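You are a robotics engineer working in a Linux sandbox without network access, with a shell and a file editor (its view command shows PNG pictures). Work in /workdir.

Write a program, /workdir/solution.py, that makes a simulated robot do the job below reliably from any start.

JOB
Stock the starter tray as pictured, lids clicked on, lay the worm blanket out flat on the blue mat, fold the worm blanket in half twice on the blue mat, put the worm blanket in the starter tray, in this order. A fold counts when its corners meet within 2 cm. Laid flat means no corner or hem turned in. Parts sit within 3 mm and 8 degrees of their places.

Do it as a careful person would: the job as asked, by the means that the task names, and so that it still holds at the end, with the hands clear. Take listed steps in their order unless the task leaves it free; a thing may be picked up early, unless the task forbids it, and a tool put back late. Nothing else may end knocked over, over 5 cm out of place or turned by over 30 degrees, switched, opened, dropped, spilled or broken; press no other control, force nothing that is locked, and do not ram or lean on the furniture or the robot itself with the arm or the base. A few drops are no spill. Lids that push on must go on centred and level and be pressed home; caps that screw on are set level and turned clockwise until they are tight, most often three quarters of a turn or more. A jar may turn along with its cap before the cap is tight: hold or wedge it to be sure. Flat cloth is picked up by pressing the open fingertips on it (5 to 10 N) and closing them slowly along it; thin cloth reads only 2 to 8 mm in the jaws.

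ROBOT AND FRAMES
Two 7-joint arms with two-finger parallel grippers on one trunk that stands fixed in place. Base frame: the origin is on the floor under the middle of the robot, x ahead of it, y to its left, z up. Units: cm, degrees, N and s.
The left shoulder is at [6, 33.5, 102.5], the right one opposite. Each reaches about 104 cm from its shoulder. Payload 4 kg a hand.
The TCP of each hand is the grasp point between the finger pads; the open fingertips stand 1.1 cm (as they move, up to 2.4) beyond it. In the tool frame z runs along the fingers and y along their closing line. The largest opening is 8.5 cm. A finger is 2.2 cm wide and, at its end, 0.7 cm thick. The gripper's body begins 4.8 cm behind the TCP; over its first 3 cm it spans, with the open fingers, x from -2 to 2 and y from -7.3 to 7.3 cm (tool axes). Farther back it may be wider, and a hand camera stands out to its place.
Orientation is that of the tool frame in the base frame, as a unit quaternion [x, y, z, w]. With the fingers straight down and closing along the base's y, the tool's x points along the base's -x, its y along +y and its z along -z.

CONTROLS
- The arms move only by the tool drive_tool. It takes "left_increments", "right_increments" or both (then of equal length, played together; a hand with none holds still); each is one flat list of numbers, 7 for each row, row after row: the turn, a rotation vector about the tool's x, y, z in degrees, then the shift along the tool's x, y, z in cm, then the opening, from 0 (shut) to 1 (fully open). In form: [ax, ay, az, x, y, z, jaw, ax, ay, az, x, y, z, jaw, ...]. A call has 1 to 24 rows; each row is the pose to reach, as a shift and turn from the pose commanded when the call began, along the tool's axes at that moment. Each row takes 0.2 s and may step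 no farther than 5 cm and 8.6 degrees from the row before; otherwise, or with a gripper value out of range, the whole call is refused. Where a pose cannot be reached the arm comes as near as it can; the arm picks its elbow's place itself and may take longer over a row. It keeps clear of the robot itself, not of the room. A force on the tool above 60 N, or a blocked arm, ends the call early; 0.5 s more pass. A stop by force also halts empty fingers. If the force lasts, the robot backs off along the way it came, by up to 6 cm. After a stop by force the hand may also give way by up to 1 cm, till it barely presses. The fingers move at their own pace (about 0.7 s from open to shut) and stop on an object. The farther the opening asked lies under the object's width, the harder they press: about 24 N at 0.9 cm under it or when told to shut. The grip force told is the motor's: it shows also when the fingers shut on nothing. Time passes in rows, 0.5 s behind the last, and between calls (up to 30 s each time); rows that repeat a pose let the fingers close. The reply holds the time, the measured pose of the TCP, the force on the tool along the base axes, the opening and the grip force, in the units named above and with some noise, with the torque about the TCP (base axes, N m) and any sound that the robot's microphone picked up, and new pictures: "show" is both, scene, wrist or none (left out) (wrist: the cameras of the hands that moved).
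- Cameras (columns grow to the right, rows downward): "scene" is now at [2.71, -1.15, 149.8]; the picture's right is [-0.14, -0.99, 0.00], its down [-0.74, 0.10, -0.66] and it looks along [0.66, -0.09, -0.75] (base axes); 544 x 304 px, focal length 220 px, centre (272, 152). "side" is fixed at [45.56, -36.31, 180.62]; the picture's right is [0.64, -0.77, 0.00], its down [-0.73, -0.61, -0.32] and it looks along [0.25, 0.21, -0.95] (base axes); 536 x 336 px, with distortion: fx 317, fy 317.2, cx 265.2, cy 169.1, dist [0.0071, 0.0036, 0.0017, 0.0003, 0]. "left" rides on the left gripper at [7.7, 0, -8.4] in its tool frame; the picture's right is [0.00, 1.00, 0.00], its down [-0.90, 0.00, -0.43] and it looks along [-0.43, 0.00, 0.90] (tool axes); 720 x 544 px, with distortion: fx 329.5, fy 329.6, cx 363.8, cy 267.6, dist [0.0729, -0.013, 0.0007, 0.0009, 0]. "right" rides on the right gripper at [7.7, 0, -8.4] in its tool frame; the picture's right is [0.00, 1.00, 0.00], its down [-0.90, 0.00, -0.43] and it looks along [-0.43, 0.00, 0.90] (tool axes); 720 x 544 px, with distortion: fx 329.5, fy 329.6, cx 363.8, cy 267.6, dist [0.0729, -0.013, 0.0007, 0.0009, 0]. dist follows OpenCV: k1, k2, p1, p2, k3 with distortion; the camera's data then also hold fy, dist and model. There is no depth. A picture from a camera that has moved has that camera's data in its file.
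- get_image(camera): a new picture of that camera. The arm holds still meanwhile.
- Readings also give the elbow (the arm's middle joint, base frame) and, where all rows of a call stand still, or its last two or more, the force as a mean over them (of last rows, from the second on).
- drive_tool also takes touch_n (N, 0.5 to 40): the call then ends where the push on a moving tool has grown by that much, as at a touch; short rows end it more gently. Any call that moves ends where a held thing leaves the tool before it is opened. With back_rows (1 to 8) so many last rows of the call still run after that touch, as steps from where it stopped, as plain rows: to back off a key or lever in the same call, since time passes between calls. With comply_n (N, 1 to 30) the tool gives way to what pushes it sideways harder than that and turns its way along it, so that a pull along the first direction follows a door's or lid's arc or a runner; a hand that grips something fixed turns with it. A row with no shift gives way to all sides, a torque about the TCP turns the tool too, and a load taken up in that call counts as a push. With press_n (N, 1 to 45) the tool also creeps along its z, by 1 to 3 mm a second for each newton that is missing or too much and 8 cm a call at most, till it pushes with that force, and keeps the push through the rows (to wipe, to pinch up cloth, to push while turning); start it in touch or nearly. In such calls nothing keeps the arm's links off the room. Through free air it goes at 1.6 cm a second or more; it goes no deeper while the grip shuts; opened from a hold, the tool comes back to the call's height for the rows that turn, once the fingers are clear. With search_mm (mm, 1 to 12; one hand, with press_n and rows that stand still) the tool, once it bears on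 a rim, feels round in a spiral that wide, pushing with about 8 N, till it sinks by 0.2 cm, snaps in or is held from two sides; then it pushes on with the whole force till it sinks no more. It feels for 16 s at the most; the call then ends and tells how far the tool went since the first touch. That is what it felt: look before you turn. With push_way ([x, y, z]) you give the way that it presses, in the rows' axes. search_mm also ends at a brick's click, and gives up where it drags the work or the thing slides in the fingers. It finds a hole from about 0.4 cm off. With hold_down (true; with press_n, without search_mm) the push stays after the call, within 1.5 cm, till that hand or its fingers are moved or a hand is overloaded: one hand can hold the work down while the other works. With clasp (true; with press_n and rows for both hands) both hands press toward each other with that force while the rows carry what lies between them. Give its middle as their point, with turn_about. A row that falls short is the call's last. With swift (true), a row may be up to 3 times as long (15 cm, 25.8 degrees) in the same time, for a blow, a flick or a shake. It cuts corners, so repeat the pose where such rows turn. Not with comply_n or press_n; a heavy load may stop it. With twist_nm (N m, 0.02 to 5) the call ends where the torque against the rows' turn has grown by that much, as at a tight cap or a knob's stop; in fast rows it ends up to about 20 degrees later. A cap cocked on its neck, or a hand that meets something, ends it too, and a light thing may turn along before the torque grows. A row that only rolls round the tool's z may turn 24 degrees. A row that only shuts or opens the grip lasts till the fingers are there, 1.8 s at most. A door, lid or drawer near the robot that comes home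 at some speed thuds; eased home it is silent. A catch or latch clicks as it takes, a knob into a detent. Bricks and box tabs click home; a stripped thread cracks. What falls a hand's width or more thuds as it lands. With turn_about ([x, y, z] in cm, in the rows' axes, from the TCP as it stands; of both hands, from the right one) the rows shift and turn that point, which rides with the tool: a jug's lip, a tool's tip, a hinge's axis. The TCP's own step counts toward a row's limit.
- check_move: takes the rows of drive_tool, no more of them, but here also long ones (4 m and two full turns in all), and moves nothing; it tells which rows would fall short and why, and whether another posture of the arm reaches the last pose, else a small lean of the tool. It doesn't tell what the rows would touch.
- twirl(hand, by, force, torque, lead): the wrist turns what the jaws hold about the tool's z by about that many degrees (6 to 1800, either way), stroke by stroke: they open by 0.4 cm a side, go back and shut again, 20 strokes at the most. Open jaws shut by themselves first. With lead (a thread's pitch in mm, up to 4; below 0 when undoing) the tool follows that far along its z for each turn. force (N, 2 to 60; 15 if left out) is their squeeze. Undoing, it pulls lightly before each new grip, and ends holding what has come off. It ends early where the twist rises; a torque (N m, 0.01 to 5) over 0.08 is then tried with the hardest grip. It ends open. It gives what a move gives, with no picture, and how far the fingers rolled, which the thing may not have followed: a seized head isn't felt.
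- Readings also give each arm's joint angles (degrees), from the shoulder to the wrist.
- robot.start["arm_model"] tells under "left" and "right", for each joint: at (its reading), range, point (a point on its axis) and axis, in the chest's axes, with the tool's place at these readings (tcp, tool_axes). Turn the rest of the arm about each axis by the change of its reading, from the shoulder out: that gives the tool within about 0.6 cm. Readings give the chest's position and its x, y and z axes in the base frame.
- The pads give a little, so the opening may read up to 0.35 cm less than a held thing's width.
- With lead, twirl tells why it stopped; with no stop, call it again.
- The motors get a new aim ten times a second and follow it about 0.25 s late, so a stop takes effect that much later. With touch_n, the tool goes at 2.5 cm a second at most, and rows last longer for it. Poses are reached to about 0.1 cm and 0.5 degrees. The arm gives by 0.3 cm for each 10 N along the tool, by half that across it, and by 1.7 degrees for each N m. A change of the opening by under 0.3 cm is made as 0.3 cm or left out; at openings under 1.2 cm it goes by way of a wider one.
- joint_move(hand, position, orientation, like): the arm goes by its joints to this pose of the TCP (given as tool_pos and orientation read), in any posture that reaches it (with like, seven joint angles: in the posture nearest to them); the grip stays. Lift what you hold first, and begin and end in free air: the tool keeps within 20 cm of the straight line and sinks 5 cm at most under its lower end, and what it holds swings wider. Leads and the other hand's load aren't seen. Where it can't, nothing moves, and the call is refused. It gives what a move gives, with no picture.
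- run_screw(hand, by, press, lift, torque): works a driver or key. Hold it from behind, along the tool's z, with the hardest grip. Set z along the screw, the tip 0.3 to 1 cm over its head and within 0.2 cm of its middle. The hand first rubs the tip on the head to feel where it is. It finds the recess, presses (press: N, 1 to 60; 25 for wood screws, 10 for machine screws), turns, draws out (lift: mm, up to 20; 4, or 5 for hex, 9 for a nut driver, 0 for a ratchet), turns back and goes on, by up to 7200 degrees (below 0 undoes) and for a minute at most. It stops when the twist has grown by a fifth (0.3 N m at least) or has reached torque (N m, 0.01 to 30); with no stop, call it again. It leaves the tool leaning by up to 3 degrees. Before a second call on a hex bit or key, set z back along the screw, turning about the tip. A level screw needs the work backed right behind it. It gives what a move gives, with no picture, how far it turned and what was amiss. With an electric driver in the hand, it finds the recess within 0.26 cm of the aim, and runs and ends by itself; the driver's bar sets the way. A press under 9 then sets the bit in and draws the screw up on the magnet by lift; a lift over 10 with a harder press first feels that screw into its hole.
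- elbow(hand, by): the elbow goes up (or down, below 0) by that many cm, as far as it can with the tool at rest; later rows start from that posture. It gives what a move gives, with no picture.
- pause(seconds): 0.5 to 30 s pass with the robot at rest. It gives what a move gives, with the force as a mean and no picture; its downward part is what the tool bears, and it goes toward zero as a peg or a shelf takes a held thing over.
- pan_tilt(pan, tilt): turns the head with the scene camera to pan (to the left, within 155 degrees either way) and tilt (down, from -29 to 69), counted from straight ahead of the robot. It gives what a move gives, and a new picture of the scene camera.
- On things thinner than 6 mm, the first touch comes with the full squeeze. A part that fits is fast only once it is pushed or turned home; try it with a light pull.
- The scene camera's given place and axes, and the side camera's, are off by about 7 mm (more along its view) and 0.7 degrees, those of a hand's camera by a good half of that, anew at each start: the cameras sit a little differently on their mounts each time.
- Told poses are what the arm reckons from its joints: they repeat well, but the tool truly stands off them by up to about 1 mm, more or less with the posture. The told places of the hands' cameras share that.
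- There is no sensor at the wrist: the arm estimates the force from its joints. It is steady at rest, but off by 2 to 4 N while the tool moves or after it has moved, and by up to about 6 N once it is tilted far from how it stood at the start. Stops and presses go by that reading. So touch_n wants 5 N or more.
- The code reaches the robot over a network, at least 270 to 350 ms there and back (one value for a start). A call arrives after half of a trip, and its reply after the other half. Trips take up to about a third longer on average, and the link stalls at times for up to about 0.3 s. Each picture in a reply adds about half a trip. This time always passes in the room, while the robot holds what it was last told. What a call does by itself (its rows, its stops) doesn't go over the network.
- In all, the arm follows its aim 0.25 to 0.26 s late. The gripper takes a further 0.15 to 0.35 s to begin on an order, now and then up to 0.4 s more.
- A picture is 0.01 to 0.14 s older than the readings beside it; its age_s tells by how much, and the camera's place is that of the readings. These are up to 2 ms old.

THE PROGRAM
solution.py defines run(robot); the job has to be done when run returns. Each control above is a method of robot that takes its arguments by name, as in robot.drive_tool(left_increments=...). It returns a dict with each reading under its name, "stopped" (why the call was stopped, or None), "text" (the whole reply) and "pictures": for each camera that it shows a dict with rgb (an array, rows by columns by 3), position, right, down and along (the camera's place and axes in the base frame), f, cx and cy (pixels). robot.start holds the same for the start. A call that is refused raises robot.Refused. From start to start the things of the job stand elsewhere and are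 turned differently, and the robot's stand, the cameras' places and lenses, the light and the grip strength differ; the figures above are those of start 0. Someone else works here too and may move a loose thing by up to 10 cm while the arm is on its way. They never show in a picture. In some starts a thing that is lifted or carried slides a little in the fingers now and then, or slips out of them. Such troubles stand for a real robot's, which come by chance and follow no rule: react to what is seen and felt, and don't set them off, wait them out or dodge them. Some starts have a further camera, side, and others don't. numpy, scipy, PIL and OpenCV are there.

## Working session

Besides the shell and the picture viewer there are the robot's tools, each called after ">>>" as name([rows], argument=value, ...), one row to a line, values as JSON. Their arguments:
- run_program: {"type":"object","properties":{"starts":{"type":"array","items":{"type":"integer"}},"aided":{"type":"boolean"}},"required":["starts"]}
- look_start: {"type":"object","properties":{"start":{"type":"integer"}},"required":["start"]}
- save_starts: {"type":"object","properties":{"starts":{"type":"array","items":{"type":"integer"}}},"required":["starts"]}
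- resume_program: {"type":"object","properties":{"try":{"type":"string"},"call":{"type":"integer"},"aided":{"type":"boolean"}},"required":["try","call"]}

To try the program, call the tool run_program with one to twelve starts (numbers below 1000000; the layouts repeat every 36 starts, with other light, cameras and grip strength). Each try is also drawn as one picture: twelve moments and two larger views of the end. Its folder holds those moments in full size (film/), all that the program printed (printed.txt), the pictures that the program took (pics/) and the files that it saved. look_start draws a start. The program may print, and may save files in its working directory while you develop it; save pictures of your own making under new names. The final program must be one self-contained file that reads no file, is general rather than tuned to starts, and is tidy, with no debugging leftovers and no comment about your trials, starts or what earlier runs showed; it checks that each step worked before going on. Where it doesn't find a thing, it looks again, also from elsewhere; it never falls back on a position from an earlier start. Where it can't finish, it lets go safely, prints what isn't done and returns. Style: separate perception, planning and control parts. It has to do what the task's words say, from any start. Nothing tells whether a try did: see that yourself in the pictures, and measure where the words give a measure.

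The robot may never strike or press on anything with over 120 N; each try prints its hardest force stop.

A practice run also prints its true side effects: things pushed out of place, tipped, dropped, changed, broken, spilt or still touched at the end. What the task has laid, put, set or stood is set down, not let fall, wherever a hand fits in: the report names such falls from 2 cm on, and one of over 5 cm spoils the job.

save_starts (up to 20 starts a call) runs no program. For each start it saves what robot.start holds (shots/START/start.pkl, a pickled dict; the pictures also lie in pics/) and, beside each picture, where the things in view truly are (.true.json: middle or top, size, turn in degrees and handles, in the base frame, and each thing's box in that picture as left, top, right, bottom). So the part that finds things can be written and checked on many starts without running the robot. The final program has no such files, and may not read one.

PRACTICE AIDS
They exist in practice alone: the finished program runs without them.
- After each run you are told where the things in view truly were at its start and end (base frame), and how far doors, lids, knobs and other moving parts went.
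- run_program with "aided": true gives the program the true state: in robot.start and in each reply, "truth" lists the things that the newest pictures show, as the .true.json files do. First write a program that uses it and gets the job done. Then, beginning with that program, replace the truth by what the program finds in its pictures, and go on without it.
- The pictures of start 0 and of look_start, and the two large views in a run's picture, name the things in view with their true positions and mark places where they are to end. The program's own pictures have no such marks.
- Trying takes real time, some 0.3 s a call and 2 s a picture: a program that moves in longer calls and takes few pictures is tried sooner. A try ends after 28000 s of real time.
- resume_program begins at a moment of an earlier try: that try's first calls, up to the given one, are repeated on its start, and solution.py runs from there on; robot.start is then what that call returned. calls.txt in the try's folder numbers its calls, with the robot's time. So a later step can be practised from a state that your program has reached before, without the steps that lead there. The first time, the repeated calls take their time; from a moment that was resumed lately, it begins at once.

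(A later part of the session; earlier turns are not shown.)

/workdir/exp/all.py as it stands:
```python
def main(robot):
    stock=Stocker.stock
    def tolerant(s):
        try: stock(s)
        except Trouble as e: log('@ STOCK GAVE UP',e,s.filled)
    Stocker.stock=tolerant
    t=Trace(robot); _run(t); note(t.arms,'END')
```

```bash
cd /workdir && wc -l src/*.py dev/* exp/all.py && cat src/00_head.py src/10_camera.py src/30_cloth.py
```

```text
   72 src/00_head.py
   85 src/10_camera.py
  204 src/20_parts.py
  243 src/30_cloth.py
   97 src/40_plan.py
  256 src/45_plan_cloth.py
  129 src/50_control.py
  234 src/60_stock.py
  359 src/70_blanket.py
   18 src/90_run.py
    3 dev/build.sh
   21 dev/data.py
    6 dev/load.py
   44 dev/mock.py
    1 dev/mount9.pkl
   92 dev/trace.py
    7 exp/all.py
 1871 total
"""Stock the starter tray, then lay out, fold twice and pack the worm blanket.

Parts of this file: geometry, perception (pictures in, places out), planning (places in,
poses out), control (poses in, robot calls out) and the job's steps.
Units are cm, degrees and N; places are in the robot's base frame.
"""
from dataclasses import dataclass, replace
from itertools import combinations, permutations, product

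import cv2
import numpy as np
from scipy.ndimage import binary_fill_holes, map_coordinates
from scipy.optimize import least_squares
from scipy.spatial import ConvexHull
from scipy.spatial.transform import Rotation

# ======================================================================== geometry

UP = np.array([0.0, 0.0, 1.0])
HANDS = ("left", "right")
SIDE = {"left": 1, "right": -1}
OTHER = {"left": "right", "right": "left"}


def unit(v):
    v = np.asarray(v, float)
    return v / np.maximum(np.linalg.norm(v, axis=-1, keepdims=True), 1e-9)


def dist(a, b):
    return np.linalg.norm(np.asarray(a, float) - np.asarray(b, float), axis=-1)


def heading(v):
    return np.degrees(np.arctan2(v[1], v[0]))


def way(angle):
    return np.array([np.cos(np.radians(angle)), np.sin(np.radians(angle))])


def wrap(angle, period=360):
    return (angle + period / 2) % period - period / 2


def square(v):
    """v turned a quarter to the left."""
    return np.array([-v[1], v[0]])


def cross2(a, b):
    return a[..., 0] * b[..., 1] - a[..., 1] * b[..., 0]


def xyz(p, z):
    """The point, or the points, p at height z."""
    p = np.asarray(p, float)
    return np.concatenate([p[..., :2], np.full(p.shape[:-1] + (1,), z, float)], axis=-1)


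def turn(axis, angle):
    return Rotation.from_rotvec(np.radians(angle) * unit(axis)).as_matrix()


def ramp(x, low, high):
    """0 at low, 1 at high, linear in between."""
    return np.clip((x - low) / (high - low), 0, 1)


def grid(xs, ys):
    return np.stack(np.meshgrid(xs, ys, indexing="ij"), axis=-1)

# ======================================================================== perception: pictures

# Hue window and least saturation of each paint, in a picture balanced on the white table.
PAINTS = {"red": (-18, 16, 0.40), "yellow": (39, 70, 0.48), "green": (95, 170, 0.25),
          "blue": (195, 235, 0.25), "brown": (5, 36, 0.38)}


class View:
    """One picture with the camera that took it."""

    def __init__(self, picture, mount=None, cast=None):
        self.raw = np.asarray(picture["rgb"], np.float32)
        self.told_place = np.array(picture["position"], float)
        self.told_axes = np.array([picture[k] for k in ("right", "down", "along")], float).T
        self.focal = np.array([picture["f"], picture.get("fy", picture["f"])])
        self.centre = np.array([picture["cx"], picture["cy"]])
        self.lens = np.array(picture.get("dist", np.zeros(5)), float)
        self.remount(np.zeros(6) if mount is None else mount)
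        unclipped = self.raw[self.raw.max(axis=2) < 252]
        least = unclipped.min(axis=1)
        low, high = np.percentile(least, [94, 99])
        white = np.median(unclipped[(least >= low) & (least <= high)], axis=0)
        self.cast = white / white.mean() if cast is None else cast
        self.rgb = cv2.GaussianBlur(self.raw / (self.cast * white.mean()).astype(np.float32), (0, 0), 0.7)
        self.hsv = cv2.cvtColor(self.rgb, cv2.COLOR_RGB2HSV)
        self._paints = {}

    def remount(self, mount):
        """Apply the camera's true seat: a shift (cm) and a turn (degrees) in its own axes."""
        self.place = self.told_place + self.told_axes @ mount[:3]
        self.axes = self.told_axes @ Rotation.from_rotvec(np.radians(mount[3:])).as_matrix()

    def project(self, points):
        q = (np.asarray(points, float) - self.place) @ self.axes
        depth = np.maximum(q[..., 2], 0.1)
        x, y = q[..., 0] / depth, q[..., 1] / depth
        r = np.minimum(x * x + y * y, 3)
        k1, k2, p1, p2, k3 = self.lens
        gain = 1 + r * (k1 + r * (k2 + r * k3))
        bent = np.stack([x * gain + 2 * p1 * x * y + p2 * (r + 2 * x * x),
                         y * gain + p1 * (r + 2 * y * y) + 2 * p2 * x * y], axis=-1)
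        return bent * self.focal + self.centre

    def sample(self, image, uv):
        """The image at the pixel places uv; zero outside the picture."""
        at = [uv[..., 1], uv[..., 0]]
        if image.ndim == 2:
            return map_coordinates(image, at, order=1)
        return np.stack([map_coordinates(image[..., k], at, order=1) for k in range(3)], axis=-1)

    def shows(self, uv, margin=3):
        size = np.array(self.raw.shape[1::-1])
        return ((uv >= margin) & (uv < size - margin)).all(axis=-1)

    def paint(self, name):
        """How much each pixel looks like that paint, from 0 to 1."""
        if name not in self._paints:
            hue, saturation, value = np.moveaxis(self.hsv, -1, 0)
            if name == "white":
                like = ramp(saturation, 0.36, 0.22)
            else:
                low, high, least = PAINTS[name]
                off = np.abs(wrap(hue - (low + high) / 2)) - (high - low) / 2
                like = ramp(off, 3, -3) * ramp(saturation, least - 0.06, least + 0.06) * ramp(value, 0.06, 0.12)
            self._paints[name] = like.astype(np.float32)
        return self._paints[name]

    def contrast(self, uv, normal, reach=1.2):
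        """Colour difference across the pixel places uv, along their normals."""
        a, b = (np.sqrt(self.sample(self.rgb, uv + s * reach * normal) + 0.02) for s in (1, -1))
        return dist(a, b) * self.shows(uv)

    def edges(self, uv, normal, span):
        """The sharpest colour step within span pixels of each place; also its strength."""
        steps = np.arange(-span, span + 0.01, 0.2)
        line = uv[:, None] + normal[:, None] * steps[:, None]
        a, b = (self.sample(self.rgb, line + s * 0.7 * normal[:, None]) for s in (1, -1))
        slope = dist(a, b)
        peak = np.zeros_like(slope, bool)
        peak[:, 1:-1] = (slope[:, 1:-1] >= slope[:, :-2]) & (slope[:, 1:-1] > slope[:, 2:])
        merit = slope * peak * np.exp(-0.5 * (steps / (0.6 * span)) ** 2)
        best = merit.argmax(axis=1)
        rows = np.arange(len(uv))
        return line[rows, best], (slope * peak)[rows, best] * self.shows(uv, span + 2)

# ======================================================================== perception: mat and blanket

CELL = 0.1                  # of the charts, which show the table from straight above
MAT_THICK = 0.2
LONG, SHORT = 37.2, 27.2    # the blanket's hems


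@dataclass
class Mat:
    centre: np.ndarray
    half: np.ndarray        # half its depth and half its width
    angle: float
    z: float

    @property
    def axes(self):
        return np.array([way(self.angle), square(way(self.angle))])

    def at(self, ahead, left):
        return self.centre + np.array([ahead, left]) @ self.axes

    def local(self, p):
        """How far ahead of the middle and to the left of it p lies."""
        return (p[..., :2] - self.centre) @ self.axes.T

    def margin(self, p):
        """How far inside the mat's border p lies."""
        return (self.half - np.abs(self.local(p))).min(axis=-1)

    def border(self):
        """Points along the straight parts of the border, and the outward ways there."""
        runs = np.linspace(-0.88, 0.88, 30)
        sides = [(s, t, s, 0) for s in (1, -1) for t in runs] + [(t, s, 0, s) for s in (1, -1) for t in runs]
        sides = np.array(sides)
        return xyz(self.centre + (sides[:, :2] * self.half) @ self.axes, self.z), xyz(sides[:, 2:] @ self.axes, 0)


def chart_places(low, high):
    return grid(np.arange(low[0], high[0], CELL), np.arange(low[1], high[1], CELL))


def patches(mask, places, thinnest=3):
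    """Outlines of the patches of a chart, the largest first; thinnest is in cells."""
    mask = cv2.morphologyEx(mask.astype(np.uint8), cv2.MORPH_OPEN, np.ones((thinnest, thinnest)))
    contours = sorted(cv2.findContours(mask, cv2.RETR_EXTERNAL, cv2.CHAIN_APPROX_NONE)[0], key=cv2.contourArea)
    return [places[c[:, 0, 1], c[:, 0, 0]] for c in reversed(contours)]


def area(polygon):
    """Positive for a polygon that runs counterclockwise."""
    return cross2(polygon, np.roll(polygon, -1, axis=0)).sum() / 2


def find_mat(view, z, region):
    places = chart_places(region[::2], region[1::2])
    blue = view.sample(view.paint("blue"), view.project(xyz(places, z))) > 0.5
    large = [patch for patch in patches(blue, places) if abs(area(patch)) > 60]
    if not large:
        return None
    centre, size, angle = cv2.minAreaRect(np.concatenate(large).astype(np.float32))
    if min(size) < SHORT or max(size) < LONG:
        return None
    size = size if abs(wrap(angle, 180)) <= 45 else size[::-1]
    return Mat(np.array(centre), np.array(size) / 2, wrap(angle, 90), z)


def seat_on_mat(mat, seated, unseated):
    """From the mat's border as a seated camera and another one see it: the exact mat, and the other's seat."""
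    def unpack(x):
        for view in unseated:
            view.remount(x[:6])
        return Mat(x[6:8], x[8:10], x[10], mat.z)

    def marks_of(view, points, outward, span):
        uv = view.project(points)
        normals = unit(view.project(points + 0.1 * outward) - uv)
        pixels, strength = view.edges(uv, normals, span)
        inside, outside = (pixels + s * 3 * normals for s in (-1, 1))
        good = ((strength > 0.04) & (view.sample(view.paint("blue"), inside) > 0.5)
                & (view.sample(view.paint("white"), outside) > 0.5) & (view.sample(view.hsv[..., 2], outside) > 0.45))
        return view, good, pixels[good], normals[good]

    def residuals(x):
        points = unpack(x).border()[0]
        return np.concatenate([((view.project(points[good]) - pixels) * normals).sum(axis=-1)
                               for view, good, pixels, normals in marks] + [2 * x[:6]])

    x = np.r_[np.zeros(6), mat.centre, mat.half, mat.angle]
    for span in (12, 4):
        marks = [marks_of(view, *unpack(x).border(), span) for view in seated + unseated]
        fit = least_squares(residuals, x, loss="soft_l1", f_scale=0.5)
        x = fit.x
    if min(good.sum() for _, good, _, _ in marks) < 25 or np.median(np.abs(fit.fun)) > 0.6:
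        return None
    return unpack(x), x[:6]


def warmth(view, places, z):
    """How much redder than blue the picture is at these places; greenish things count as cold."""
    red, green, blue = np.moveaxis(view.sample(view.rgb, view.project(xyz(places, z))) + 0.01, -1, 0)
    return cv2.GaussianBlur(np.log(red / blue), (0, 0), 0.8) * (red > 0.98 * green)


class BlanketFinder:
    """Finds the blanket by its warm colour. The tray is of a like colour and is looked into apart."""

    def __init__(self, mat, rings):
        self.mat = mat
        self.rings = rings

    def chart(self, view, places):
        """At which of the places the blanket lies; the blue mat allows a lower threshold."""
        z = self.mat.z + 0.3
        foot = tray_corners(self.rings)
        rim = xyz(foot, z + TRAY_WALL) - view.place
        hidden = ConvexHull(np.concatenate([foot, (view.place + rim * (z - view.place[2]) / rim[:, 2:])[:, :2]]))
        clear = (places @ hidden.equations[:, :2].T + hidden.equations[:, 2] > 0.5).any(axis=-1)
        return clear & (warmth(view, places, z) > np.where(self.mat.margin(places) > 0.3, 0.14, 0.3))

    def outline(self, view):
        """The outline on and about the mat, or None."""
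        mat = self.mat
        places = chart_places(mat.centre - mat.half - (3, 12), mat.centre + mat.half + (3, 8))
        found = patches(self.chart(view, places), places)
        return Outline(found[0]) if found and abs(area(found[0])) > 40 else None

    def packet(self, view):
        """The outline in the tray's big bay, or None."""
        middle, along, inward = tray_frame(self.rings)
        places = middle + chart_places((-9.8, 4.0), (9.8, 28.8)) @ [along, inward]
        warm = np.clip(200 * warmth(view, places, self.mat.z + 0.8), 0, 255).astype(np.uint8)
        mask = cv2.threshold(warm, 0, 1, cv2.THRESH_OTSU)[1] > 0
        found = patches(binary_fill_holes(mask), places, 15)
        distinct = found and not mask.all() and np.median(warm[mask]) - np.median(warm[~mask]) > 45
        return Outline(found[0]) if distinct and abs(area(found[0])) > 60 else None

    def edge(self, view, place, inward):
        """Where the edge near place really is, looking along inward; None if there is none."""
        depths = np.arange(2.5, -2.5, -0.02)
        lines = place + grid(depths, np.linspace(-1, 1, 21)) @ [inward, square(inward)]
        end = int(np.median(self.chart(view, lines).argmin(axis=0)))
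        return place + depths[end] * inward if end else None

    def tip(self, view, place, inward):
        """The outermost point near place, or else the edge there; None if there is neither."""
        places = chart_places(place - 4, place + 4)
        for ring in patches(self.chart(view, places), places)[:1]:
            out = (place - ring) @ inward - 0.25 * np.abs(cross2(ring - place, inward))
            tip = ring[out > out.max() - 0.2].mean(axis=0) - 0.1 * inward
            if dist(tip, place) < 2.2:
                return tip
        return self.edge(view, place, inward)

    def breadth(self, view, place, inward):
        """From end to end along the edge at place, a little inside it."""
        runs = np.arange(-17, 17, CELL)
        lines = place + grid(np.arange(2.5, 4, CELL), runs) @ [inward, square(inward)]
        covered = runs[self.chart(view, lines).mean(axis=0) > 0.5]
        return np.ptp(covered) if len(covered) else 0.0


@dataclass
class Corner:
    place: np.ndarray
    inward: np.ndarray      # halfway between its two edges
    flaw: float             # 0 for a sharp right angle with straight edges
    index: int              # along the outline


class Outline:
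    """The blanket from above: points running counterclockwise, one CELL apart."""

    def __init__(self, contour):
        ring = cv2.approxPolyDP(contour.astype(np.float32), 0.9 * CELL, True)[:, 0].astype(float)
        ring = ring if area(ring) > 0 else ring[::-1]
        ring = np.concatenate([ring, ring[:1]])
        run = np.r_[0, np.cumsum(dist(ring[1:], ring[:-1]))]
        steps = np.arange(0, run[-1], CELL)
        self.points = np.stack([np.interp(steps, run, ring[:, k]) for k in (0, 1)], axis=-1)
        self.centre = self.points.mean(axis=0)

    def stretch(self, start, stop):
        """The points from one index to another, counterclockwise."""
        count = len(self.points)
        return self.points[np.arange(start, start + (stop - start) % count + 1) % count]

    def corner(self, index):
        place = self.points[index]
        edges, feet, wobble = [], [], 0
        for part in (self.stretch(index + 8, index + 55), self.stretch(index - 55, index - 8)):
            foot = part.mean(axis=0)
            edge = np.linalg.svd(part - foot, full_matrices=False)[2][0]
            edges.append(edge * np.sign(edge @ (foot - place)))
            feet.append(foot)
            wobble = max(wobble, np.abs(cross2(part - foot, edge)).max())
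        inward = unit(square(edges[0]) - square(edges[1]) + edges[0] + edges[1])
        blunt = max(cross2(edges[0], place - feet[0]), 0) + max(cross2(place - feet[1], edges[1]), 0)
        angle = (heading(edges[1]) - heading(edges[0])) % 360
        return Corner(place, inward, abs(angle - 90) / 15 + wobble / 0.25 + blunt / 0.3, index)

    def corners(self):
        """All that sticks out at less than 130 degrees, in order along the outline."""
        back, on = (np.roll(self.points, k, axis=0) - self.points for k in (25, -25))
        angles = np.degrees(np.arctan2(cross2(on, back), (on * back).sum(axis=-1))) % 360
        kept = []
        for index in np.argsort(angles):
            if angles[index] < 130 and all(dist(self.points[index], self.points[k]) > 3 for k in kept):
                kept.append(index)
        return [self.corner(index) for index in sorted(kept)]

    def outermost(self, angle):
        return self.corner((self.points @ way(angle)).argmax())

    def inside(self):
        """Places well inside the outline, and how deep each lies."""
        places = chart_places(self.points.min(axis=0), self.points.max(axis=0))[::20, ::20].reshape(-1, 2)
        depths = [cv2.pointPolygonTest(self.points.astype(np.float32), tuple(place), True) for place in places]
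        return [(place, depth) for place, depth in zip(places, depths) if depth > 1.5]

    def bulge(self, a, b):
        """How far the outline strays from the straight line between two corners."""
        return np.abs(cross2(self.stretch(a.index, b.index) - a.place, unit(b.place - a.place))).max()


class Sheet:
    """An outline taken as a rectangle that lies about square to the robot."""

    def __init__(self, outline):
        self.outline = outline
        self.angle = wrap(cv2.minAreaRect(outline.points.astype(np.float32))[2], 90)
        self.corners = [replace(outline.outermost(angle), inward=-way(angle))
                        for angle in self.angle + np.arange(45, 360, 90)]
        self.places = np.array([corner.place for corner in self.corners])
        self.far_left, self.near_left, self.near_right, self.far_right = self.corners
        self.left, self.near, self.right, self.far = (self.places + np.roll(self.places, -1, axis=0)) / 2

    def misfit(self, depth, width):
        """By how much it differs from a rectangle of that size."""
        sides = dist(self.places, np.roll(self.places, -1, axis=0)) - [depth, width, depth, width]
        skew = np.ptp(dist(self.places[:2], self.places[2:]))
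        bulges = [self.outline.bulge(self.corners[k - 1], self.corners[k]) for k in range(4)]
        return max(*np.abs(sides), skew / 2, *bulges)
```

```bash
cd /workdir && cat src/40_plan.py src/45_plan_cloth.py
```

```text
# ======================================================================== planning: the arms

SHOULDER = {"left": np.array([6, 33.5, 102.5]), "right": np.array([6, -33.5, 102.5])}
WRIST_BACK = 31.0       # from the TCP to the middle of the wrist
EASY_REACH = 70.0       # from the shoulder to the middle of the wrist
FULL_OPEN = 8.5
TIP = 2.4               # shut fingertips beyond the TCP
REST = {"left": (52, 32, 104), "right": (52, -22, 104)}
REST_JOINTS = [0, 15, 0, 95, 0, 55, 0]


def hand_axes(yaw, pitch):
    """Tool axes with the fingers down, leaning by pitch toward the heading yaw, the camera on that side."""
    return Rotation.from_euler("ZYX", [yaw, -pitch, 180], degrees=True).as_matrix()


def tip_length(opening):
    """How far the fingertips stand beyond the TCP."""
    return np.interp(opening, [0, 2, 4, 5, 6, 7, 8.5], [2.4, 2.38, 2.2, 2.03, 1.82, 1.55, 1.1])


def radial(hand, p):
    return heading(np.asarray(p)[:2] - SHOULDER[hand][:2])


def stretch(hand, tcp, axes):
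    return dist(tcp - WRIST_BACK * axes[:, 2], SHOULDER[hand])


def least_pitch(hand, tcp, yaw, at_least):
    """The most upright lean at this heading with which the hand reaches tcp easily."""
    for pitch in range(at_least, 61):
        if stretch(hand, tcp, hand_axes(yaw, pitch)) <= EASY_REACH:
            break
    return pitch


def clearance(tcp, axes, opening, obstacles):
    """Room between the fingers, with their linkage, and obstacles given as (foot, radius, height)."""
    sections = ((0, 0.7, 1.1), (1.5, 1.1, 1.1), (3, 1.5, 1.3), (4.5, 2.4, 1.4), (6, 3.2, 1.8), (7.5, 3.4, 2.0))
    hull = tcp + np.array([(x, side * y, tip_length(opening) - back)
                           for back, thick, half in sections for x in (-half, 0, half)
                           for y in (opening / 2, opening / 2 + thick) for side in (1, -1)]) @ axes.T
    return min(np.maximum(dist(hull[:, :2], p[:2]) - r, hull[:, 2] - p[2] - h).min() for p, r, h in obstacles)


# ======================================================================== planning: the kit

@dataclass
class Grip:
    yaw: float
    pitch: float
    offset: np.ndarray      # TCP from the part's foot, for yaw 0
    opening: float

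    @property
    def axes(self):
        return hand_axes(self.yaw, self.pitch)

    def tcp(self, foot):
        return foot + turn(UP, self.yaw) @ self.offset


def posts(rings, table):
    """The tray's walls as a row of thin obstacles."""
    corners = tray_corners(rings)
    return [(xyz(p, table), 0.2, TRAY_WALL)
            for a, b in zip(corners, np.roll(corners, 1, axis=0)) for p in np.linspace(a, b, 30)]


def seat_height(colour, level):
    """Height of a seated part's foot over its ring's; level 0 is the container, level 1 its lid."""
    return level * (KIT[colour][0].height - LID_DEPTH)


def plan_grip(shape, foot, ring, obstacles):
    """A grip that keeps clear of the obstacles and still reaches the ring with the part upright."""
    pitch = least_pitch("right", ring + 15 * UP, 0, 15)
    lowest = {JAR: 2.9, BOTTLE: 3.9}.get(shape, 0.3)
    tips = np.array([0.25, 0, lowest + 1.1 * np.sin(np.radians(pitch))])
    offset = tips - tip_length(2 * shape.radius) * hand_axes(0, pitch)[:, 2]
    opening = 2 * shape.radius + 1.4

    def merit(grip):
        room = min(clearance(grip.tcp(foot), grip.axes, opening, obstacles), 1.2)
        too_far = max(stretch("right", grip.tcp(foot) + 8 * UP, grip.axes) - EASY_REACH, 0)
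        return room - too_far - 0.003 * abs(grip.yaw - radial("right", foot))

    return max((Grip(yaw, pitch, offset, opening) for yaw in range(-90, 101, 5)), key=merit)


def carry_height(a, b, obstacles):
    """Height at which a foot carried from a to b passes over the obstacles."""
    path = np.linspace(a[:2], b[:2], 40)
    tops = [p[2] + h for p, r, h in obstacles if dist(path, p[:2]).min() < r + 4.0]
    return max(tops + [a[2], b[2]]) + 1.2

# ======================================================================== planning: the blanket

TOE = np.array([-1.1, 0, TIP])      # the edge of the leaning fingertips that touches first, in tool axes
LEAN = 20                           # of the fingers, wherever the reach allows it


def toe_axes(hand, toe, yaw, pitch, roll=0, level=True):
    """The tool axes nearest to yaw, pitch and roll that keep the toe in easy reach, and how far off they are.

    Roll points the fingers away from the robot. A level hand turns rather than rolls, so that both
    fingertips meet the mat; any other rolls rather than turns, so that what it holds is not twisted.
    """
    outward = wrap(radial(hand, toe) - yaw)
    give, tips = grid(np.arange(70), np.arange(66 - pitch)).reshape(-1, 2).T
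    turns, rolls = max(abs(outward) - 100, 0) + give * level, give * (not level)
    angles = np.stack([yaw + np.sign(outward) * turns, np.sign(outward) * (roll + rolls), -pitch - tips], axis=-1)
    axes = Rotation.from_euler("ZXY", angles, degrees=True).as_matrix() * [1, -1, -1]
    beyond = dist(toe - axes @ (TOE + WRIST_BACK * UP), SHOULDER[hand]) - EASY_REACH
    strain = np.sqrt(turns ** 2 + rolls ** 2 + 1.5 * tips ** 2) + 50 * np.maximum(beyond, 0)
    return axes[strain.argmin()], strain.min()


def toe_pose(hand, toe, yaw, pitch=LEAN, jaw=None, roll=0, level=True):
    axes = toe_axes(hand, toe, yaw, pitch, roll, level)[0]
    return toe - axes @ [TOE[0], 0, tip_length(jaw or 0)], axes, jaw


@dataclass
class Pinch:
    """The open fingertips are pressed on the blanket and closed, so that it rises between them."""
    hand: str
    kind: str               # what lies at place: "tip", "edge", or "middle" of the blanket
    place: np.ndarray
    inward: np.ndarray
    depth: float            # of the toe, from place along inward
    yaw: float
    pitch: float
    opening: float
    shift: float = -0.15    # of the hand along inward while the fingers close
    roll: float = 0.0
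    aside: float = 0.0      # of the toe, to the left of inward

    @property
    def toe(self):
        return self.place + self.depth * self.inward + self.aside * square(self.inward)

    def pose(self, z):
        return toe_pose(self.hand, xyz(self.toe, z), self.yaw, self.pitch, self.opening, self.roll)


@dataclass
class Site:
    """Where the fingers may go down."""
    mat: Mat
    obstacles: list
    misses: list            # places where a pinch has failed

    def cost(self, pinch):
        """How awkward a pinch is; infinite where it would come near other things."""
        ahead, left = self.mat.local(pinch.toe)
        if abs(ahead + 1.2) > self.mat.half[0] or left > self.mat.half[1] + 0.5:
            return np.inf
        if clearance(*pinch.pose(self.mat.z), self.obstacles) < 0.2:
            return np.inf
        strain = toe_axes(pinch.hand, xyz(pinch.toe, self.mat.z), pinch.yaw, pinch.pitch)[1]
        return (strain / 25) ** 2 + 8 * sum(dist(pinch.place, place) < 2.5 for place in self.misses)

    def best(self, options):
        """Of (pinch, cost of its own) options the best pinch, or None, and its whole cost."""
        costs = [self.cost(pinch) + cost for pinch, cost in options]
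        return (options[np.argmin(costs)][0], min(costs)) if np.isfinite(costs).any() else (None, np.inf)


def corner_pinches(hand, corner, clean=False):
    """The two ways to take a corner: leaning into it, and out of it.

    At a clean corner the fingers stand beside the edges and push them up. Elsewhere they stand on the
    blanket, which takes only the top layer.
    """
    yaw, where = heading(corner.inward), (hand, "tip", corner.place, corner.inward)
    if clean:
        return [Pinch(*where, 0.4, yaw, 0, 5.4, shift=1.3), Pinch(*where, 1.9, yaw + 180, LEAN, 4.4)]
    return [Pinch(*where, 2.8, yaw, LEAN, 3.8), Pinch(*where, 3.2, yaw + 180, LEAN, 3.8)]


def middle_pinches(hand, outline):
    """Options for taking the blanket anywhere, the farther inside the better."""
    return [(Pinch(hand, "middle", place, way(yaw), 0, yaw, LEAN, 5.0), 30 - min(depth, 4))
            for place, depth in outline.inside() for yaw in [radial(hand, place)]]


def plan_first_pinch(outline, site):
    """For a heap: what sticks out far and looks most like a corner."""
    reach = dist(outline.points, outline.centre).max()
    options = [(pinch, min(corner.flaw, 8) + 12 * (1 - dist(corner.place, outline.centre) / reach))
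               for corner in outline.corners() for hand in HANDS for pinch in corner_pinches(hand, corner)]
    return site.best(options + middle_pinches("right", outline))[0]


def plan_tail_pinch(hand, tail, site):
    return site.best([(pinch, 0) for pinch in corner_pinches(hand, tail)])[0]


def plan_peak_pinch(outline, toe, site):
    """For the left hand: the corner of the doubled blanket that lies a long hem away from the one held at toe."""
    return site.best([(pinch, min(corner.flaw, 8) + abs(dist(corner.place, toe) - LONG + 2.5))
                      for corner in outline.corners()
                      if LONG - 7 < dist(corner.place, toe) < LONG + 1 and corner.place[0] > toe[0] + 10
                      for pinch in corner_pinches("left", corner, corner.flaw < 3)])[0]


def plan_hems(outline, site):
    """Long hems that lie open to view, the most promising first, each as (pinches, body).

    body is 1 if the blanket lies to the left of the way from the right hand to the left one, else -1.
    """
    hems = []
    for a, b in permutations([corner for corner in outline.corners() if corner.flaw < 8], 2):
        seen, bulge = dist(a.place, b.place), outline.bulge(a, b)
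        if not LONG - 6 < seen < LONG + 2 or bulge > 3.5:
            continue
        for left, right, body in ((b, a, 1), (a, b, -1)):
            best = {hand: site.best([(pinch, corner.flaw) for pinch in corner_pinches(hand, corner, corner.flaw < 5)])
                    for hand, corner in zip(HANDS, (left, right))}
            cost = sum(cost for _, cost in best.values()) + max(LONG - seen, 0) + bulge
            if abs(wrap(heading(left.place - right.place) - 70)) < 70 and cost < 25:
                hems.append((cost, {hand: pinch for hand, (pinch, _) in best.items()}, body))
    return [hem[1:] for hem in sorted(hems, key=lambda hem: hem[0])]


def plan_wipe(sheet):
    """The corners of the near or the far hem, whichever lies worse."""
    def fault(pair):
        return pair[0].flaw + pair[1].flaw + 3 * max(LONG - dist(pair[0].place, pair[1].place), 0)

    return dict(zip(HANDS, max((sheet.near_left, sheet.near_right), (sheet.far_left, sheet.far_right), key=fault)))


def plan_first_fold(sheet):
    """Pinches at the middles of the long hems. The half that is laid under takes up a little more."""
    ahead = unit(sheet.far - sheet.near)
    far, near = (place + 0.4 * square(ahead) for place in (sheet.far, sheet.near))
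    return {"left": Pinch("left", "edge", far, -ahead, 2.0, heading(ahead), 28, 4.0),
            "right": Pinch("right", "edge", near, ahead, 1.3, heading(ahead), 22, 4.0)}


def plan_second_fold(sheet):
    """Pinches at the middles of the open hems, on the left, and of the first crease."""
    across = unit(sheet.left - sheet.right)
    return {"left": Pinch("left", "edge", sheet.left, -across, 1.3, heading(-across), 28, 5.0),
            "right": Pinch("right", "edge", sheet.right, across, 1.3, heading(across), 28, 3.8)}


def plan_packet_pinches(sheet):
    """Pinches across the second crease, near its ends; the finger that stands on the packet stays put."""
    across = unit(sheet.near_left.place - sheet.near_right.place)
    return {hand: Pinch(hand, "edge", corner.place - 3.0 * SIDE[hand] * across, -square(across), -0.1,
                        heading(-SIDE[hand] * across), 26, 4.2, shift=1.7, roll=9, aside=1.2 * SIDE[hand])
            for hand, corner in zip(HANDS, (sheet.near_left, sheet.near_right))}


def plan_strip(hand, mat, height):
    """Poses that hang the blanket from one hand, and those that draw its lowest point out over the mat."""
    def pose(left, up, yaw, pitch):
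        return toe_pose(hand, xyz(mat.at(-9.5, SIDE[hand] * left - 4), mat.z + up), -SIDE[hand] * yaw, pitch)

    return [pose(-18, height + 19, 50, 40)], [pose(-16, height + 12, 50, 40), pose(3, height + 4, 70, 32),
                                              pose(22.5, height, 85, 25)]


@dataclass
class Bar:
    """The two toes with the blanket between them. The angle is that of the way from the right toe to the left."""
    middle: np.ndarray
    angle: float
    span: float

    @classmethod
    def between(cls, toes):
        across = (toes["left"] - toes["right"])[:2]
        return cls((toes["left"] + toes["right"]) / 2, heading(across), np.linalg.norm(across))

    def toe(self, hand):
        return self.middle + xyz(SIDE[hand] * self.span / 2 * way(self.angle), 0)

    def toward(self, other, share):
        return Bar(self.middle + share * (other.middle - self.middle),
                   self.angle + share * wrap(other.angle - self.angle), self.span + share * (other.span - self.span))


def bar_paths(bars, yaws, pitches):
    """Poses that take both toes from the first bar through the others; the yaws count from the bar's angle."""
    steps = [a.toward(b, share) for a, b in zip(bars, bars[1:])
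             for count in [int(max(dist(a.toe(hand), b.toe(hand)) for hand in HANDS) // 12) + 1]
             for share in np.arange(1, count + 1) / count]
    return {hand: [toe_pose(hand, bar.toe(hand), bar.angle + yaws[hand], pitch, level=False) for bar in steps]
            for hand, pitch in zip(HANDS, pitches)}


@dataclass
class Laying:
    """The blanket is lifted till it hangs free, then lowered while the hands draw it out."""
    lifting: list           # bars
    end: Bar                # on the surface, under the last place of the toes
    back: np.ndarray        # the way that the blanket trails
    course: tuple           # (way still to go, height) of the toes
    step: float
    pitches: tuple = (LEAN, LEAN)

    @property
    def lowering(self):
        return [replace(self.end, middle=self.end.middle + xyz(ahead * self.back, up)) for ahead, up in self.course]


def plan_doubling(mat, held):
    """From the diagonal: lay the blanket down doubled, with the other two corners ahead."""
    return Laying([], Bar(xyz(mat.at(-15, -3.5), mat.z), mat.angle + 90, held.span), way(mat.angle),
                  ((25, 27), (25, 22), (5, 5), (0, 1.5)), 2.4)


def plan_spreading(mat, held, body):
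    """From a long hem: lay the blanket out in the middle of the mat."""
    def bar(ahead, up):
        return Bar(xyz(mat.at(ahead - 2, 0), mat.z + up), mat.angle + 90, held.span)

    return Laying([bar(0, SHORT + 2.4)], bar(body * (SHORT / 2 - 1.2), 0), -body * way(mat.angle),
                  ((30.5, SHORT + 2.4), (30.5, SHORT - 2), (4, 3), (0, 0.6)), 2.4)


def plan_first_laying(mat, held):
    """From the middle line: lay the two halves down together, the crease on the right."""
    top = Bar(xyz(held.middle, mat.z + 18.8), held.angle, held.span + 0.2)
    return Laying([top], Bar(xyz(mat.at(-3.7, -12), mat.z), mat.angle, top.span), way(mat.angle + 90),
                  ((21.3, 18.8), (21.3, 17.2), (15.3, 14.1), (3, 2.2), (0, 0.9)), 1.8)


def plan_second_laying(mat, held):
    """From the middle line of the folded blanket: lay it down with the new crease toward the robot."""
    top = Bar(xyz(held.middle, mat.z + 13.9), held.angle, held.span + 0.2)
    end = Bar(xyz(mat.at(-11.5, mat.local(held.middle)[1]), mat.z), mat.angle + 90, top.span)
    return Laying([top], end, way(mat.angle),
                  ((20.4, 13.9), (20.4, 12.3), (17.4, 10.9), (8.4, 8.9), (2.5, 2.2), (0, 0.9)), 1.5, (28, 28))


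def plan_packing(rings, held):
    """Carry the packet over the tray's wall and lay it down in the middle of the big bay."""
    middle, along, inward = tray_frame(rings)
    floor = min(ring[2] for ring in rings.values())

    def bar(place, up):
        return Bar(xyz(place, floor + up), heading(inward), held.span + 0.2)

    lifting = [bar(held.middle[:2] + 4 * along, 16), bar(middle + 32 * inward - 4 * along, 16)]
    return Laying(lifting, bar(middle + 16.5 * inward - 4.6 * along, 0), along,
                  ((13.7, 16), (13.7, 12.1), (10.7, 10.7), (6.7, 8.7), (2.5, 2.2), (0, 1.0)), 1.5, (28, 18))
```

```bash
cd /workdir && cat src/50_control.py src/90_run.py dev/trace.py dev/build.sh exp/all.py
```

```text
# ======================================================================== control

MOST_ROWS = 24          # in one call


class Trouble(Exception):
    """A step did not go as planned; it may be tried again."""


def rows_between(starts, goals, step, least_rows, most_turn=7.5):
    """Evenly spaced rows, each with a pose for every hand, from starts up to goals."""
    shifts = {hand: np.subtract(goals[hand][0], starts[hand][0]) for hand in goals}
    spins = {hand: Rotation.from_matrix(starts[hand][1].T @ goals[hand][1]).as_rotvec(degrees=True) for hand in goals}
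    count = int(np.ceil(max(least_rows, *(np.linalg.norm(shift) / step for shift in shifts.values()),
                            *(np.linalg.norm(spin) / most_turn for spin in spins.values()))))
    return [{hand: (p + t * shifts[hand], axes @ Rotation.from_rotvec(t * spins[hand], degrees=True).as_matrix(),
                    jaw + t * (goals[hand][2] - jaw)) for hand, (p, axes, jaw) in starts.items()}
            for t in np.arange(1, count + 1) / count]


class Arms:
    """Straight-line moves and pictures. A pose is (TCP, tool axes, opening in cm); None keeps a value."""

    def __init__(self, robot):
        self.robot = robot
        self.state = robot.start
        self.jaw = {hand: min(FULL_OPEN, self.width(hand)) for hand in HANDS}
        self.mount = {hand: np.zeros(6) for hand in HANDS}
        self.cast = {}
        self.snaps = 0

    def tcp(self, hand):
        return np.array(self.state[hand + "_tool_pos"], float)

    def axes(self, hand):
        return Rotation.from_quat(self.state[hand + "_orientation"]).as_matrix()

    def toe(self, hand):
        return self.tcp(hand) + self.axes(hand) @ TOE

    def yaw(self, hand):
        return heading(self.axes(hand)[:, 1]) + 90

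    def width(self, hand):
        return self.state[hand + "_gripper_width"]

    def look(self, hand, close=False):
        """A close look may show nothing white, so it takes the colour cast of the camera's first picture."""
        picture = self.robot.get_image(camera=hand)["pictures"][hand]
        view = View(picture, self.mount[hand], self.cast.get(hand) if close else None)
        self.cast.setdefault(hand, view.cast)
        return view

    def unwind(self, hand):
        """Go to the resting pose by the joints, into the posture that all other moves start from."""
        orientation = Rotation.from_matrix(hand_axes(0, 15)).as_quat()
        self.state = self.robot.joint_move(hand=hand, position=list(REST[hand]), orientation=orientation.tolist(),
                                           like=REST_JOINTS)

    def rest(self, *hands):
        self.move({hand: [(REST[hand], hand_axes(0, 15), FULL_OPEN)] for hand in hands})

    def go(self, hand, tcp=None, axes=None, jaw=None, **options):
        return self.move({hand: [(tcp, axes, jaw)]}, **options)

    def move(self, paths, step=4.5, least_rows=1, hold=0, **options):
        """Take each hand through its poses, all in step. Returns why a guarded move stopped, or None."""
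        rows = [self._poses(paths)]
        for goals in zip(*paths.values()):
            goals = {hand: [old if new is None else new for old, new in zip(rows[-1][hand], goal)]
                     for hand, goal in zip(paths, goals)}
            rows += rows_between(rows[-1], goals, step, least_rows)
        rows = rows[1:] + rows[-1:] * hold
        while rows:
            rows = rows_between(self._poses(paths), rows[0], 4.9, 1, 8.4) + rows[1:]
            stopped = self._drive(rows[:MOST_ROWS], options)
            if stopped:
                return stopped
            rows = rows[MOST_ROWS:]
        return None

    def can_move(self, paths):
        """Whether the hands would reach all these poses."""
        rows = [dict(zip(paths, poses)) for poses in zip(*paths.values())]
        try:
            return "fall short" not in self.robot.check_move(**self._increments(rows))["text"]
        except self.robot.Refused:
            return False

    def grip(self, hands, jaw, **options):
        return self.move({hand: [(None, None, jaw)] for hand in hands}, **options)

    def shift(self, shifts, jaw=None, **options):
        return self.move({hand: [(self.tcp(hand) + shift, None, jaw)] for hand, shift in shifts.items()}, **options)

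    def rise(self, hands, by, **options):
        return self.shift({hand: by * UP for hand in hands}, **options)

    def slide(self, shifts, force, jaw=None, **options):
        """Push straight down with that force, whatever the lean of the hands, while they shift over the surface."""
        down = unit(sum(self.axes(hand).T @ -UP for hand in shifts))
        return self.shift({hand: xyz(shift, 0) for hand, shift in shifts.items()}, jaw,
                          press_n=force, push_way=down.tolist(), **options)

    def press_down(self, hands, force, rows, **options):
        return self.slide({hand: (0, 0) for hand in hands}, force, least_rows=rows, **options)

    def _poses(self, hands):
        return {hand: (self.tcp(hand), self.axes(hand), self.jaw[hand]) for hand in hands}

    def _increments(self, rows):
        return {hand + "_increments": [
            float(v) for p, axes, jaw in (row[hand] for row in rows)
            for v in (*Rotation.from_matrix(self.axes(hand).T @ axes).as_rotvec(degrees=True),
                      *(self.axes(hand).T @ (p - self.tcp(hand))), np.clip(jaw / FULL_OPEN, 0, 1))]
            for hand in rows[0]}

    def _drive(self, rows, options):
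        try:
            self.state = self.robot.drive_tool(**self._increments(rows), **options)
        except self.robot.Refused as refusal:
            raise Trouble(f"a move was refused: {refusal}") from refusal
        self.jaw.update({hand: pose[2] for hand, pose in rows[-1].items()})
        self.snaps += "heard: snap" in self.state["text"]
        stopped = self.state["stopped"]
        if stopped and any(word in stopped for word in ("left the tool", "passed its limit", "blocked")):
            raise Trouble(stopped.split(";")[0])
        return stopped

# ======================================================================== the whole job


def run(robot):
    arms = Arms(robot)
    stocker = Stocker(arms)
    folder = Folder(arms, stocker)
    try:
        for hand in HANDS:
            arms.unwind(hand)
        stocker.stock()
        folder.work()
        arms.rest(*HANDS)
    except Trouble:
        missing = [f"the {colour} {shape.name}" for colour in KIT for shape in KIT[colour][stocker.filled[colour]:]]
        print("not done:", ", ".join(missing + list(Folder.STEPS[folder.done:])))
    else:
        print("done")

# ---------------- DEV TRACE
import builtins,sys,pickle,time as _time
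np.set_printoptions(precision=2,suppress=True,linewidth=220)
_L=open('log.txt','w')
def log(*a): builtins.print(*a,file=_L,flush=True)
print=log
def _who():
    f=sys._getframe(2); o=[]
    while f and len(o)<3:
        n=f.f_code.co_name
        if n not in('_drive','move','go','look','<lambda>','attempt','rise','view_from','press_down','grip','call','shift','slide','wrapped','step','remaining_steps','<dictcomp>','<listcomp>'): o.append(f'{n}:{f.f_lineno}' if not o else n)
        if n=='run': break
        f=f.f_back
    return '<'.join(o)
LIMIT=5400
_run=run
def truth(rep,name='worm blanket'):
    for t in rep.get('truth',[]):
        if t['name']==name: return t
class Trace:
    def __init__(s,r): s.r=r; s.start=r.start; s.Refused=r.Refused; s.n=0; s.t0=_time.time(); s.last=r.start; s.arms=None; s.truth=r.start
    def __getattr__(s,name):
        def call(**kw):
            if _time.time()-s.t0>LIMIT: raise SystemError('out of time')
            s.n+=1; rep=getattr(s.r,name)(**kw); who=_who()
            if name=='check_move':
                log(f'{s.n} CHECK {who}',rep['text'][:200].replace('\n',' / ')); return rep
            if rep.get('truth'): s.truth=rep
            b=truth(rep); bs=''
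            if b and (b['own_corners'],b['lies_open'])!=s.__dict__.get('b'): s.b=(b['own_corners'],b['lies_open']); bs=f" | B {b['own_corners']} open {b['lies_open']} top {b['top_z']}"
            if name=='get_image':
                log(f'{s.n} PIC {who} {kw["camera"]}'+bs)
                pickle.dump(dict(who=who,cam=kw['camera'],truth=rep.get('truth'),mount=s.arms and s.arms.mount),open('meta%03d.pkl'%s.n,'wb'))
                return rep
            s.last=rep; hs=[h for h in HANDS if h+'_increments' in kw or kw.get('hand')==h]
            o=' '.join(f"{h[0]}{np.array(rep[h+'_tool_pos'])} F{np.round(rep[h+'_wrist_force']).astype(int)} w{rep[h+'_gripper_width']} g{rep[h+'_grip_force']:.0f}" for h in hs)
            opt={k:v for k,v in kw.items() if k in('touch_n','press_n','search_mm','swift')}
            extra=[l for l in rep['text'].split('\n') if not l.startswith(('t:','left_','right_','chest','head','stopped','left joints','right joints'))]
            log(f"{s.n} t{rep['t']:.0f}/{_time.time()-s.t0:.0f} {who} {opt or ''} {o}",('STOP '+rep['stopped'][:110].split(';')[0]) if rep['stopped'] else '',('TEXT '+' / '.join(extra)[:260]) if extra else '',bs)
            if name=='drive_tool' and not rep['stopped'] and 'press_n' not in kw:
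                for h in hs:
                    R=Rotation.from_quat(s.prev[h+'_orientation']).as_matrix() if 'prev' in s.__dict__ else None
                    if R is not None:
                        e=dist(np.array(s.prev[h+'_tool_pos'])+R@kw[h+'_increments'][-4:-1],rep[h+'_tool_pos'])
                        if e>0.7: log('   SHORT',h,round(e,1),rep[h+'_joint angles'])
            s.prev=rep
            return rep
        return call
def which(robot):
    K=[(52.85,12.69),(44.82,10.34),(51.49,17.3),(43.72,14.29),(43.27,15.67),(53.64,8.77),(44.62,11.04),(50.53,20.01),(53.75,8.04),(45.02,9.46),(43.84,13.92),(52.65,13.62)]
    return int(np.argmin(np.linalg.norm(np.array(K)-robot.start['left_tool_pos'][:2],axis=1)))
def note(arms,tag):
    b=truth(arms.robot.truth)
    if not b: return log('TRUE',tag,'none')
    c=np.array(b['own_corners']); e=[dist(c[i],c[j]) for i,j in((0,1),(1,2),(2,3),(3,0),(0,2),(1,3))]
    log('TRUE',tag,b['own_corners'],'open',b['lies_open'],'top',b['top_z'],'dist',np.round(e,1).tolist())
    return c
def begin(robot):
    t=Trace(robot); a=Arms(t); t.arms=a; return a

def watch(cls,name,before=None,after=None):
    f=getattr(cls,name)
    def wrapped(s,*a,**k):
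        if before: before(s,*a,**k)
        r=f(s,*a,**k)
        if after: after(s,r,*a,**k)
        return r
    setattr(cls,name,wrapped)
def _desc(o):
    if o is None: return 'none'
    sh=Sheet(o); r=lambda x:np.round(x,1).tolist()
    return f"cover {area(o.points)/LONG/SHORT:.2f} sides {r(dist(sh.places,np.roll(sh.places,-1,0)))} skew {np.ptp(dist(sh.places[:2],sh.places[2:])):.1f} bulge {r([o.bulge(sh.corners[k-1],sh.corners[k]) for k in range(4)])} flaw {r([c.flaw for c in sh.corners])} mis {r([sh.misfit(*z) for z in (FLAT,HALVED,QUARTERED)])} at {r(o.centre)} {sh.angle:.0f}"
def _p(p): return f"{p.hand[0]} {p.kind} {np.round(p.place,1)} in {heading(p.inward):.0f} d{p.depth} yaw {wrap(p.yaw):.0f} op{p.opening}"
def _t(s): return f"t{s.arms.state['t']:.0f}"
def _toes(s): return ' '.join(f"{h[0]}{np.round(s.arms.toe(h),1)} w{s.arms.width(h)}" for h in HANDS)
watch(Arms,'__init__',after=lambda s,r,robot:setattr(robot,'arms',s))
watch(Stocker,'stock',after=lambda s,r:log('@ STOCKED',_t(s),s.filled))
watch(ClothHands,'find_mat',after=lambda s,r:log('@ MAT',s.mat,s.arms.mount,s.stocker.rings,s.stocker.table))
for _n in('survey','survey_bay'): watch(ClothHands,_n,after=lambda s,r,n=_n:(note(s.arms,n),log('@ SEEN',_t(s),_desc(r))))
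watch(ClothHands,'aim',before=lambda s,P:log('@ aim',' | '.join(map(_p,P.values()))))
watch(ClothHands,'close_on',before=lambda s,P:log('@ close',' | '.join(str(np.round(p.place,1)) for p in P.values())),after=lambda s,r,P:(log('@ held',_toes(s)),note(s.arms,'pinched')))
watch(ClothHands,'tauten',after=lambda s,r,*a:log('@ taut %.1f'%s.held_bar().span,_toes(s),[np.round(s.arms.state[h+'_wrist_force']) for h in HANDS]))
watch(ClothHands,'lay',after=lambda s,r,*a:(note(s.arms,'laid'),log('@ laid',_toes(s))))
watch(Folder,'show_tail',after=lambda s,r,h:(log('@ TAIL',h,np.round(r[0].place,1),'flaw %.1f length %.1f'%(r[0].flaw,r[1]),_toes(s)),note(s.arms,'tail')))
for _n in('open_up','spread','wipe','fold_across','fold_again','pack','back_off'): watch(Folder,_n,before=lambda s,*a,n=_n:log('@',n.upper(),_t(s),'call',s.arms.robot.n,*(a if n=='spread' else ())))
watch(BlanketFinder,'breadth',after=lambda s,r,*a:log('@ breadth %.1f'%r))

def run(robot):
    import traceback
    try: main(robot)
    except Exception: log(traceback.format_exc()); builtins.print('CRASH',traceback.format_exc().strip().split('\n')[-1])
#!/bin/bash
# dev build: all source parts, the trace, and an experiment
cd /workdir; cat src/*.py dev/trace.py "$@" > solution.py; python -c "import ast;ast.parse(open('solution.py').read())"
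def main(robot):
    stock=Stocker.stock
    def tolerant(s):
        try: stock(s)
        except Trouble as e: log('@ STOCK GAVE UP',e,s.filled)
    Stocker.stock=tolerant
    t=Trace(robot); _run(t); note(t.arms,'END')
```

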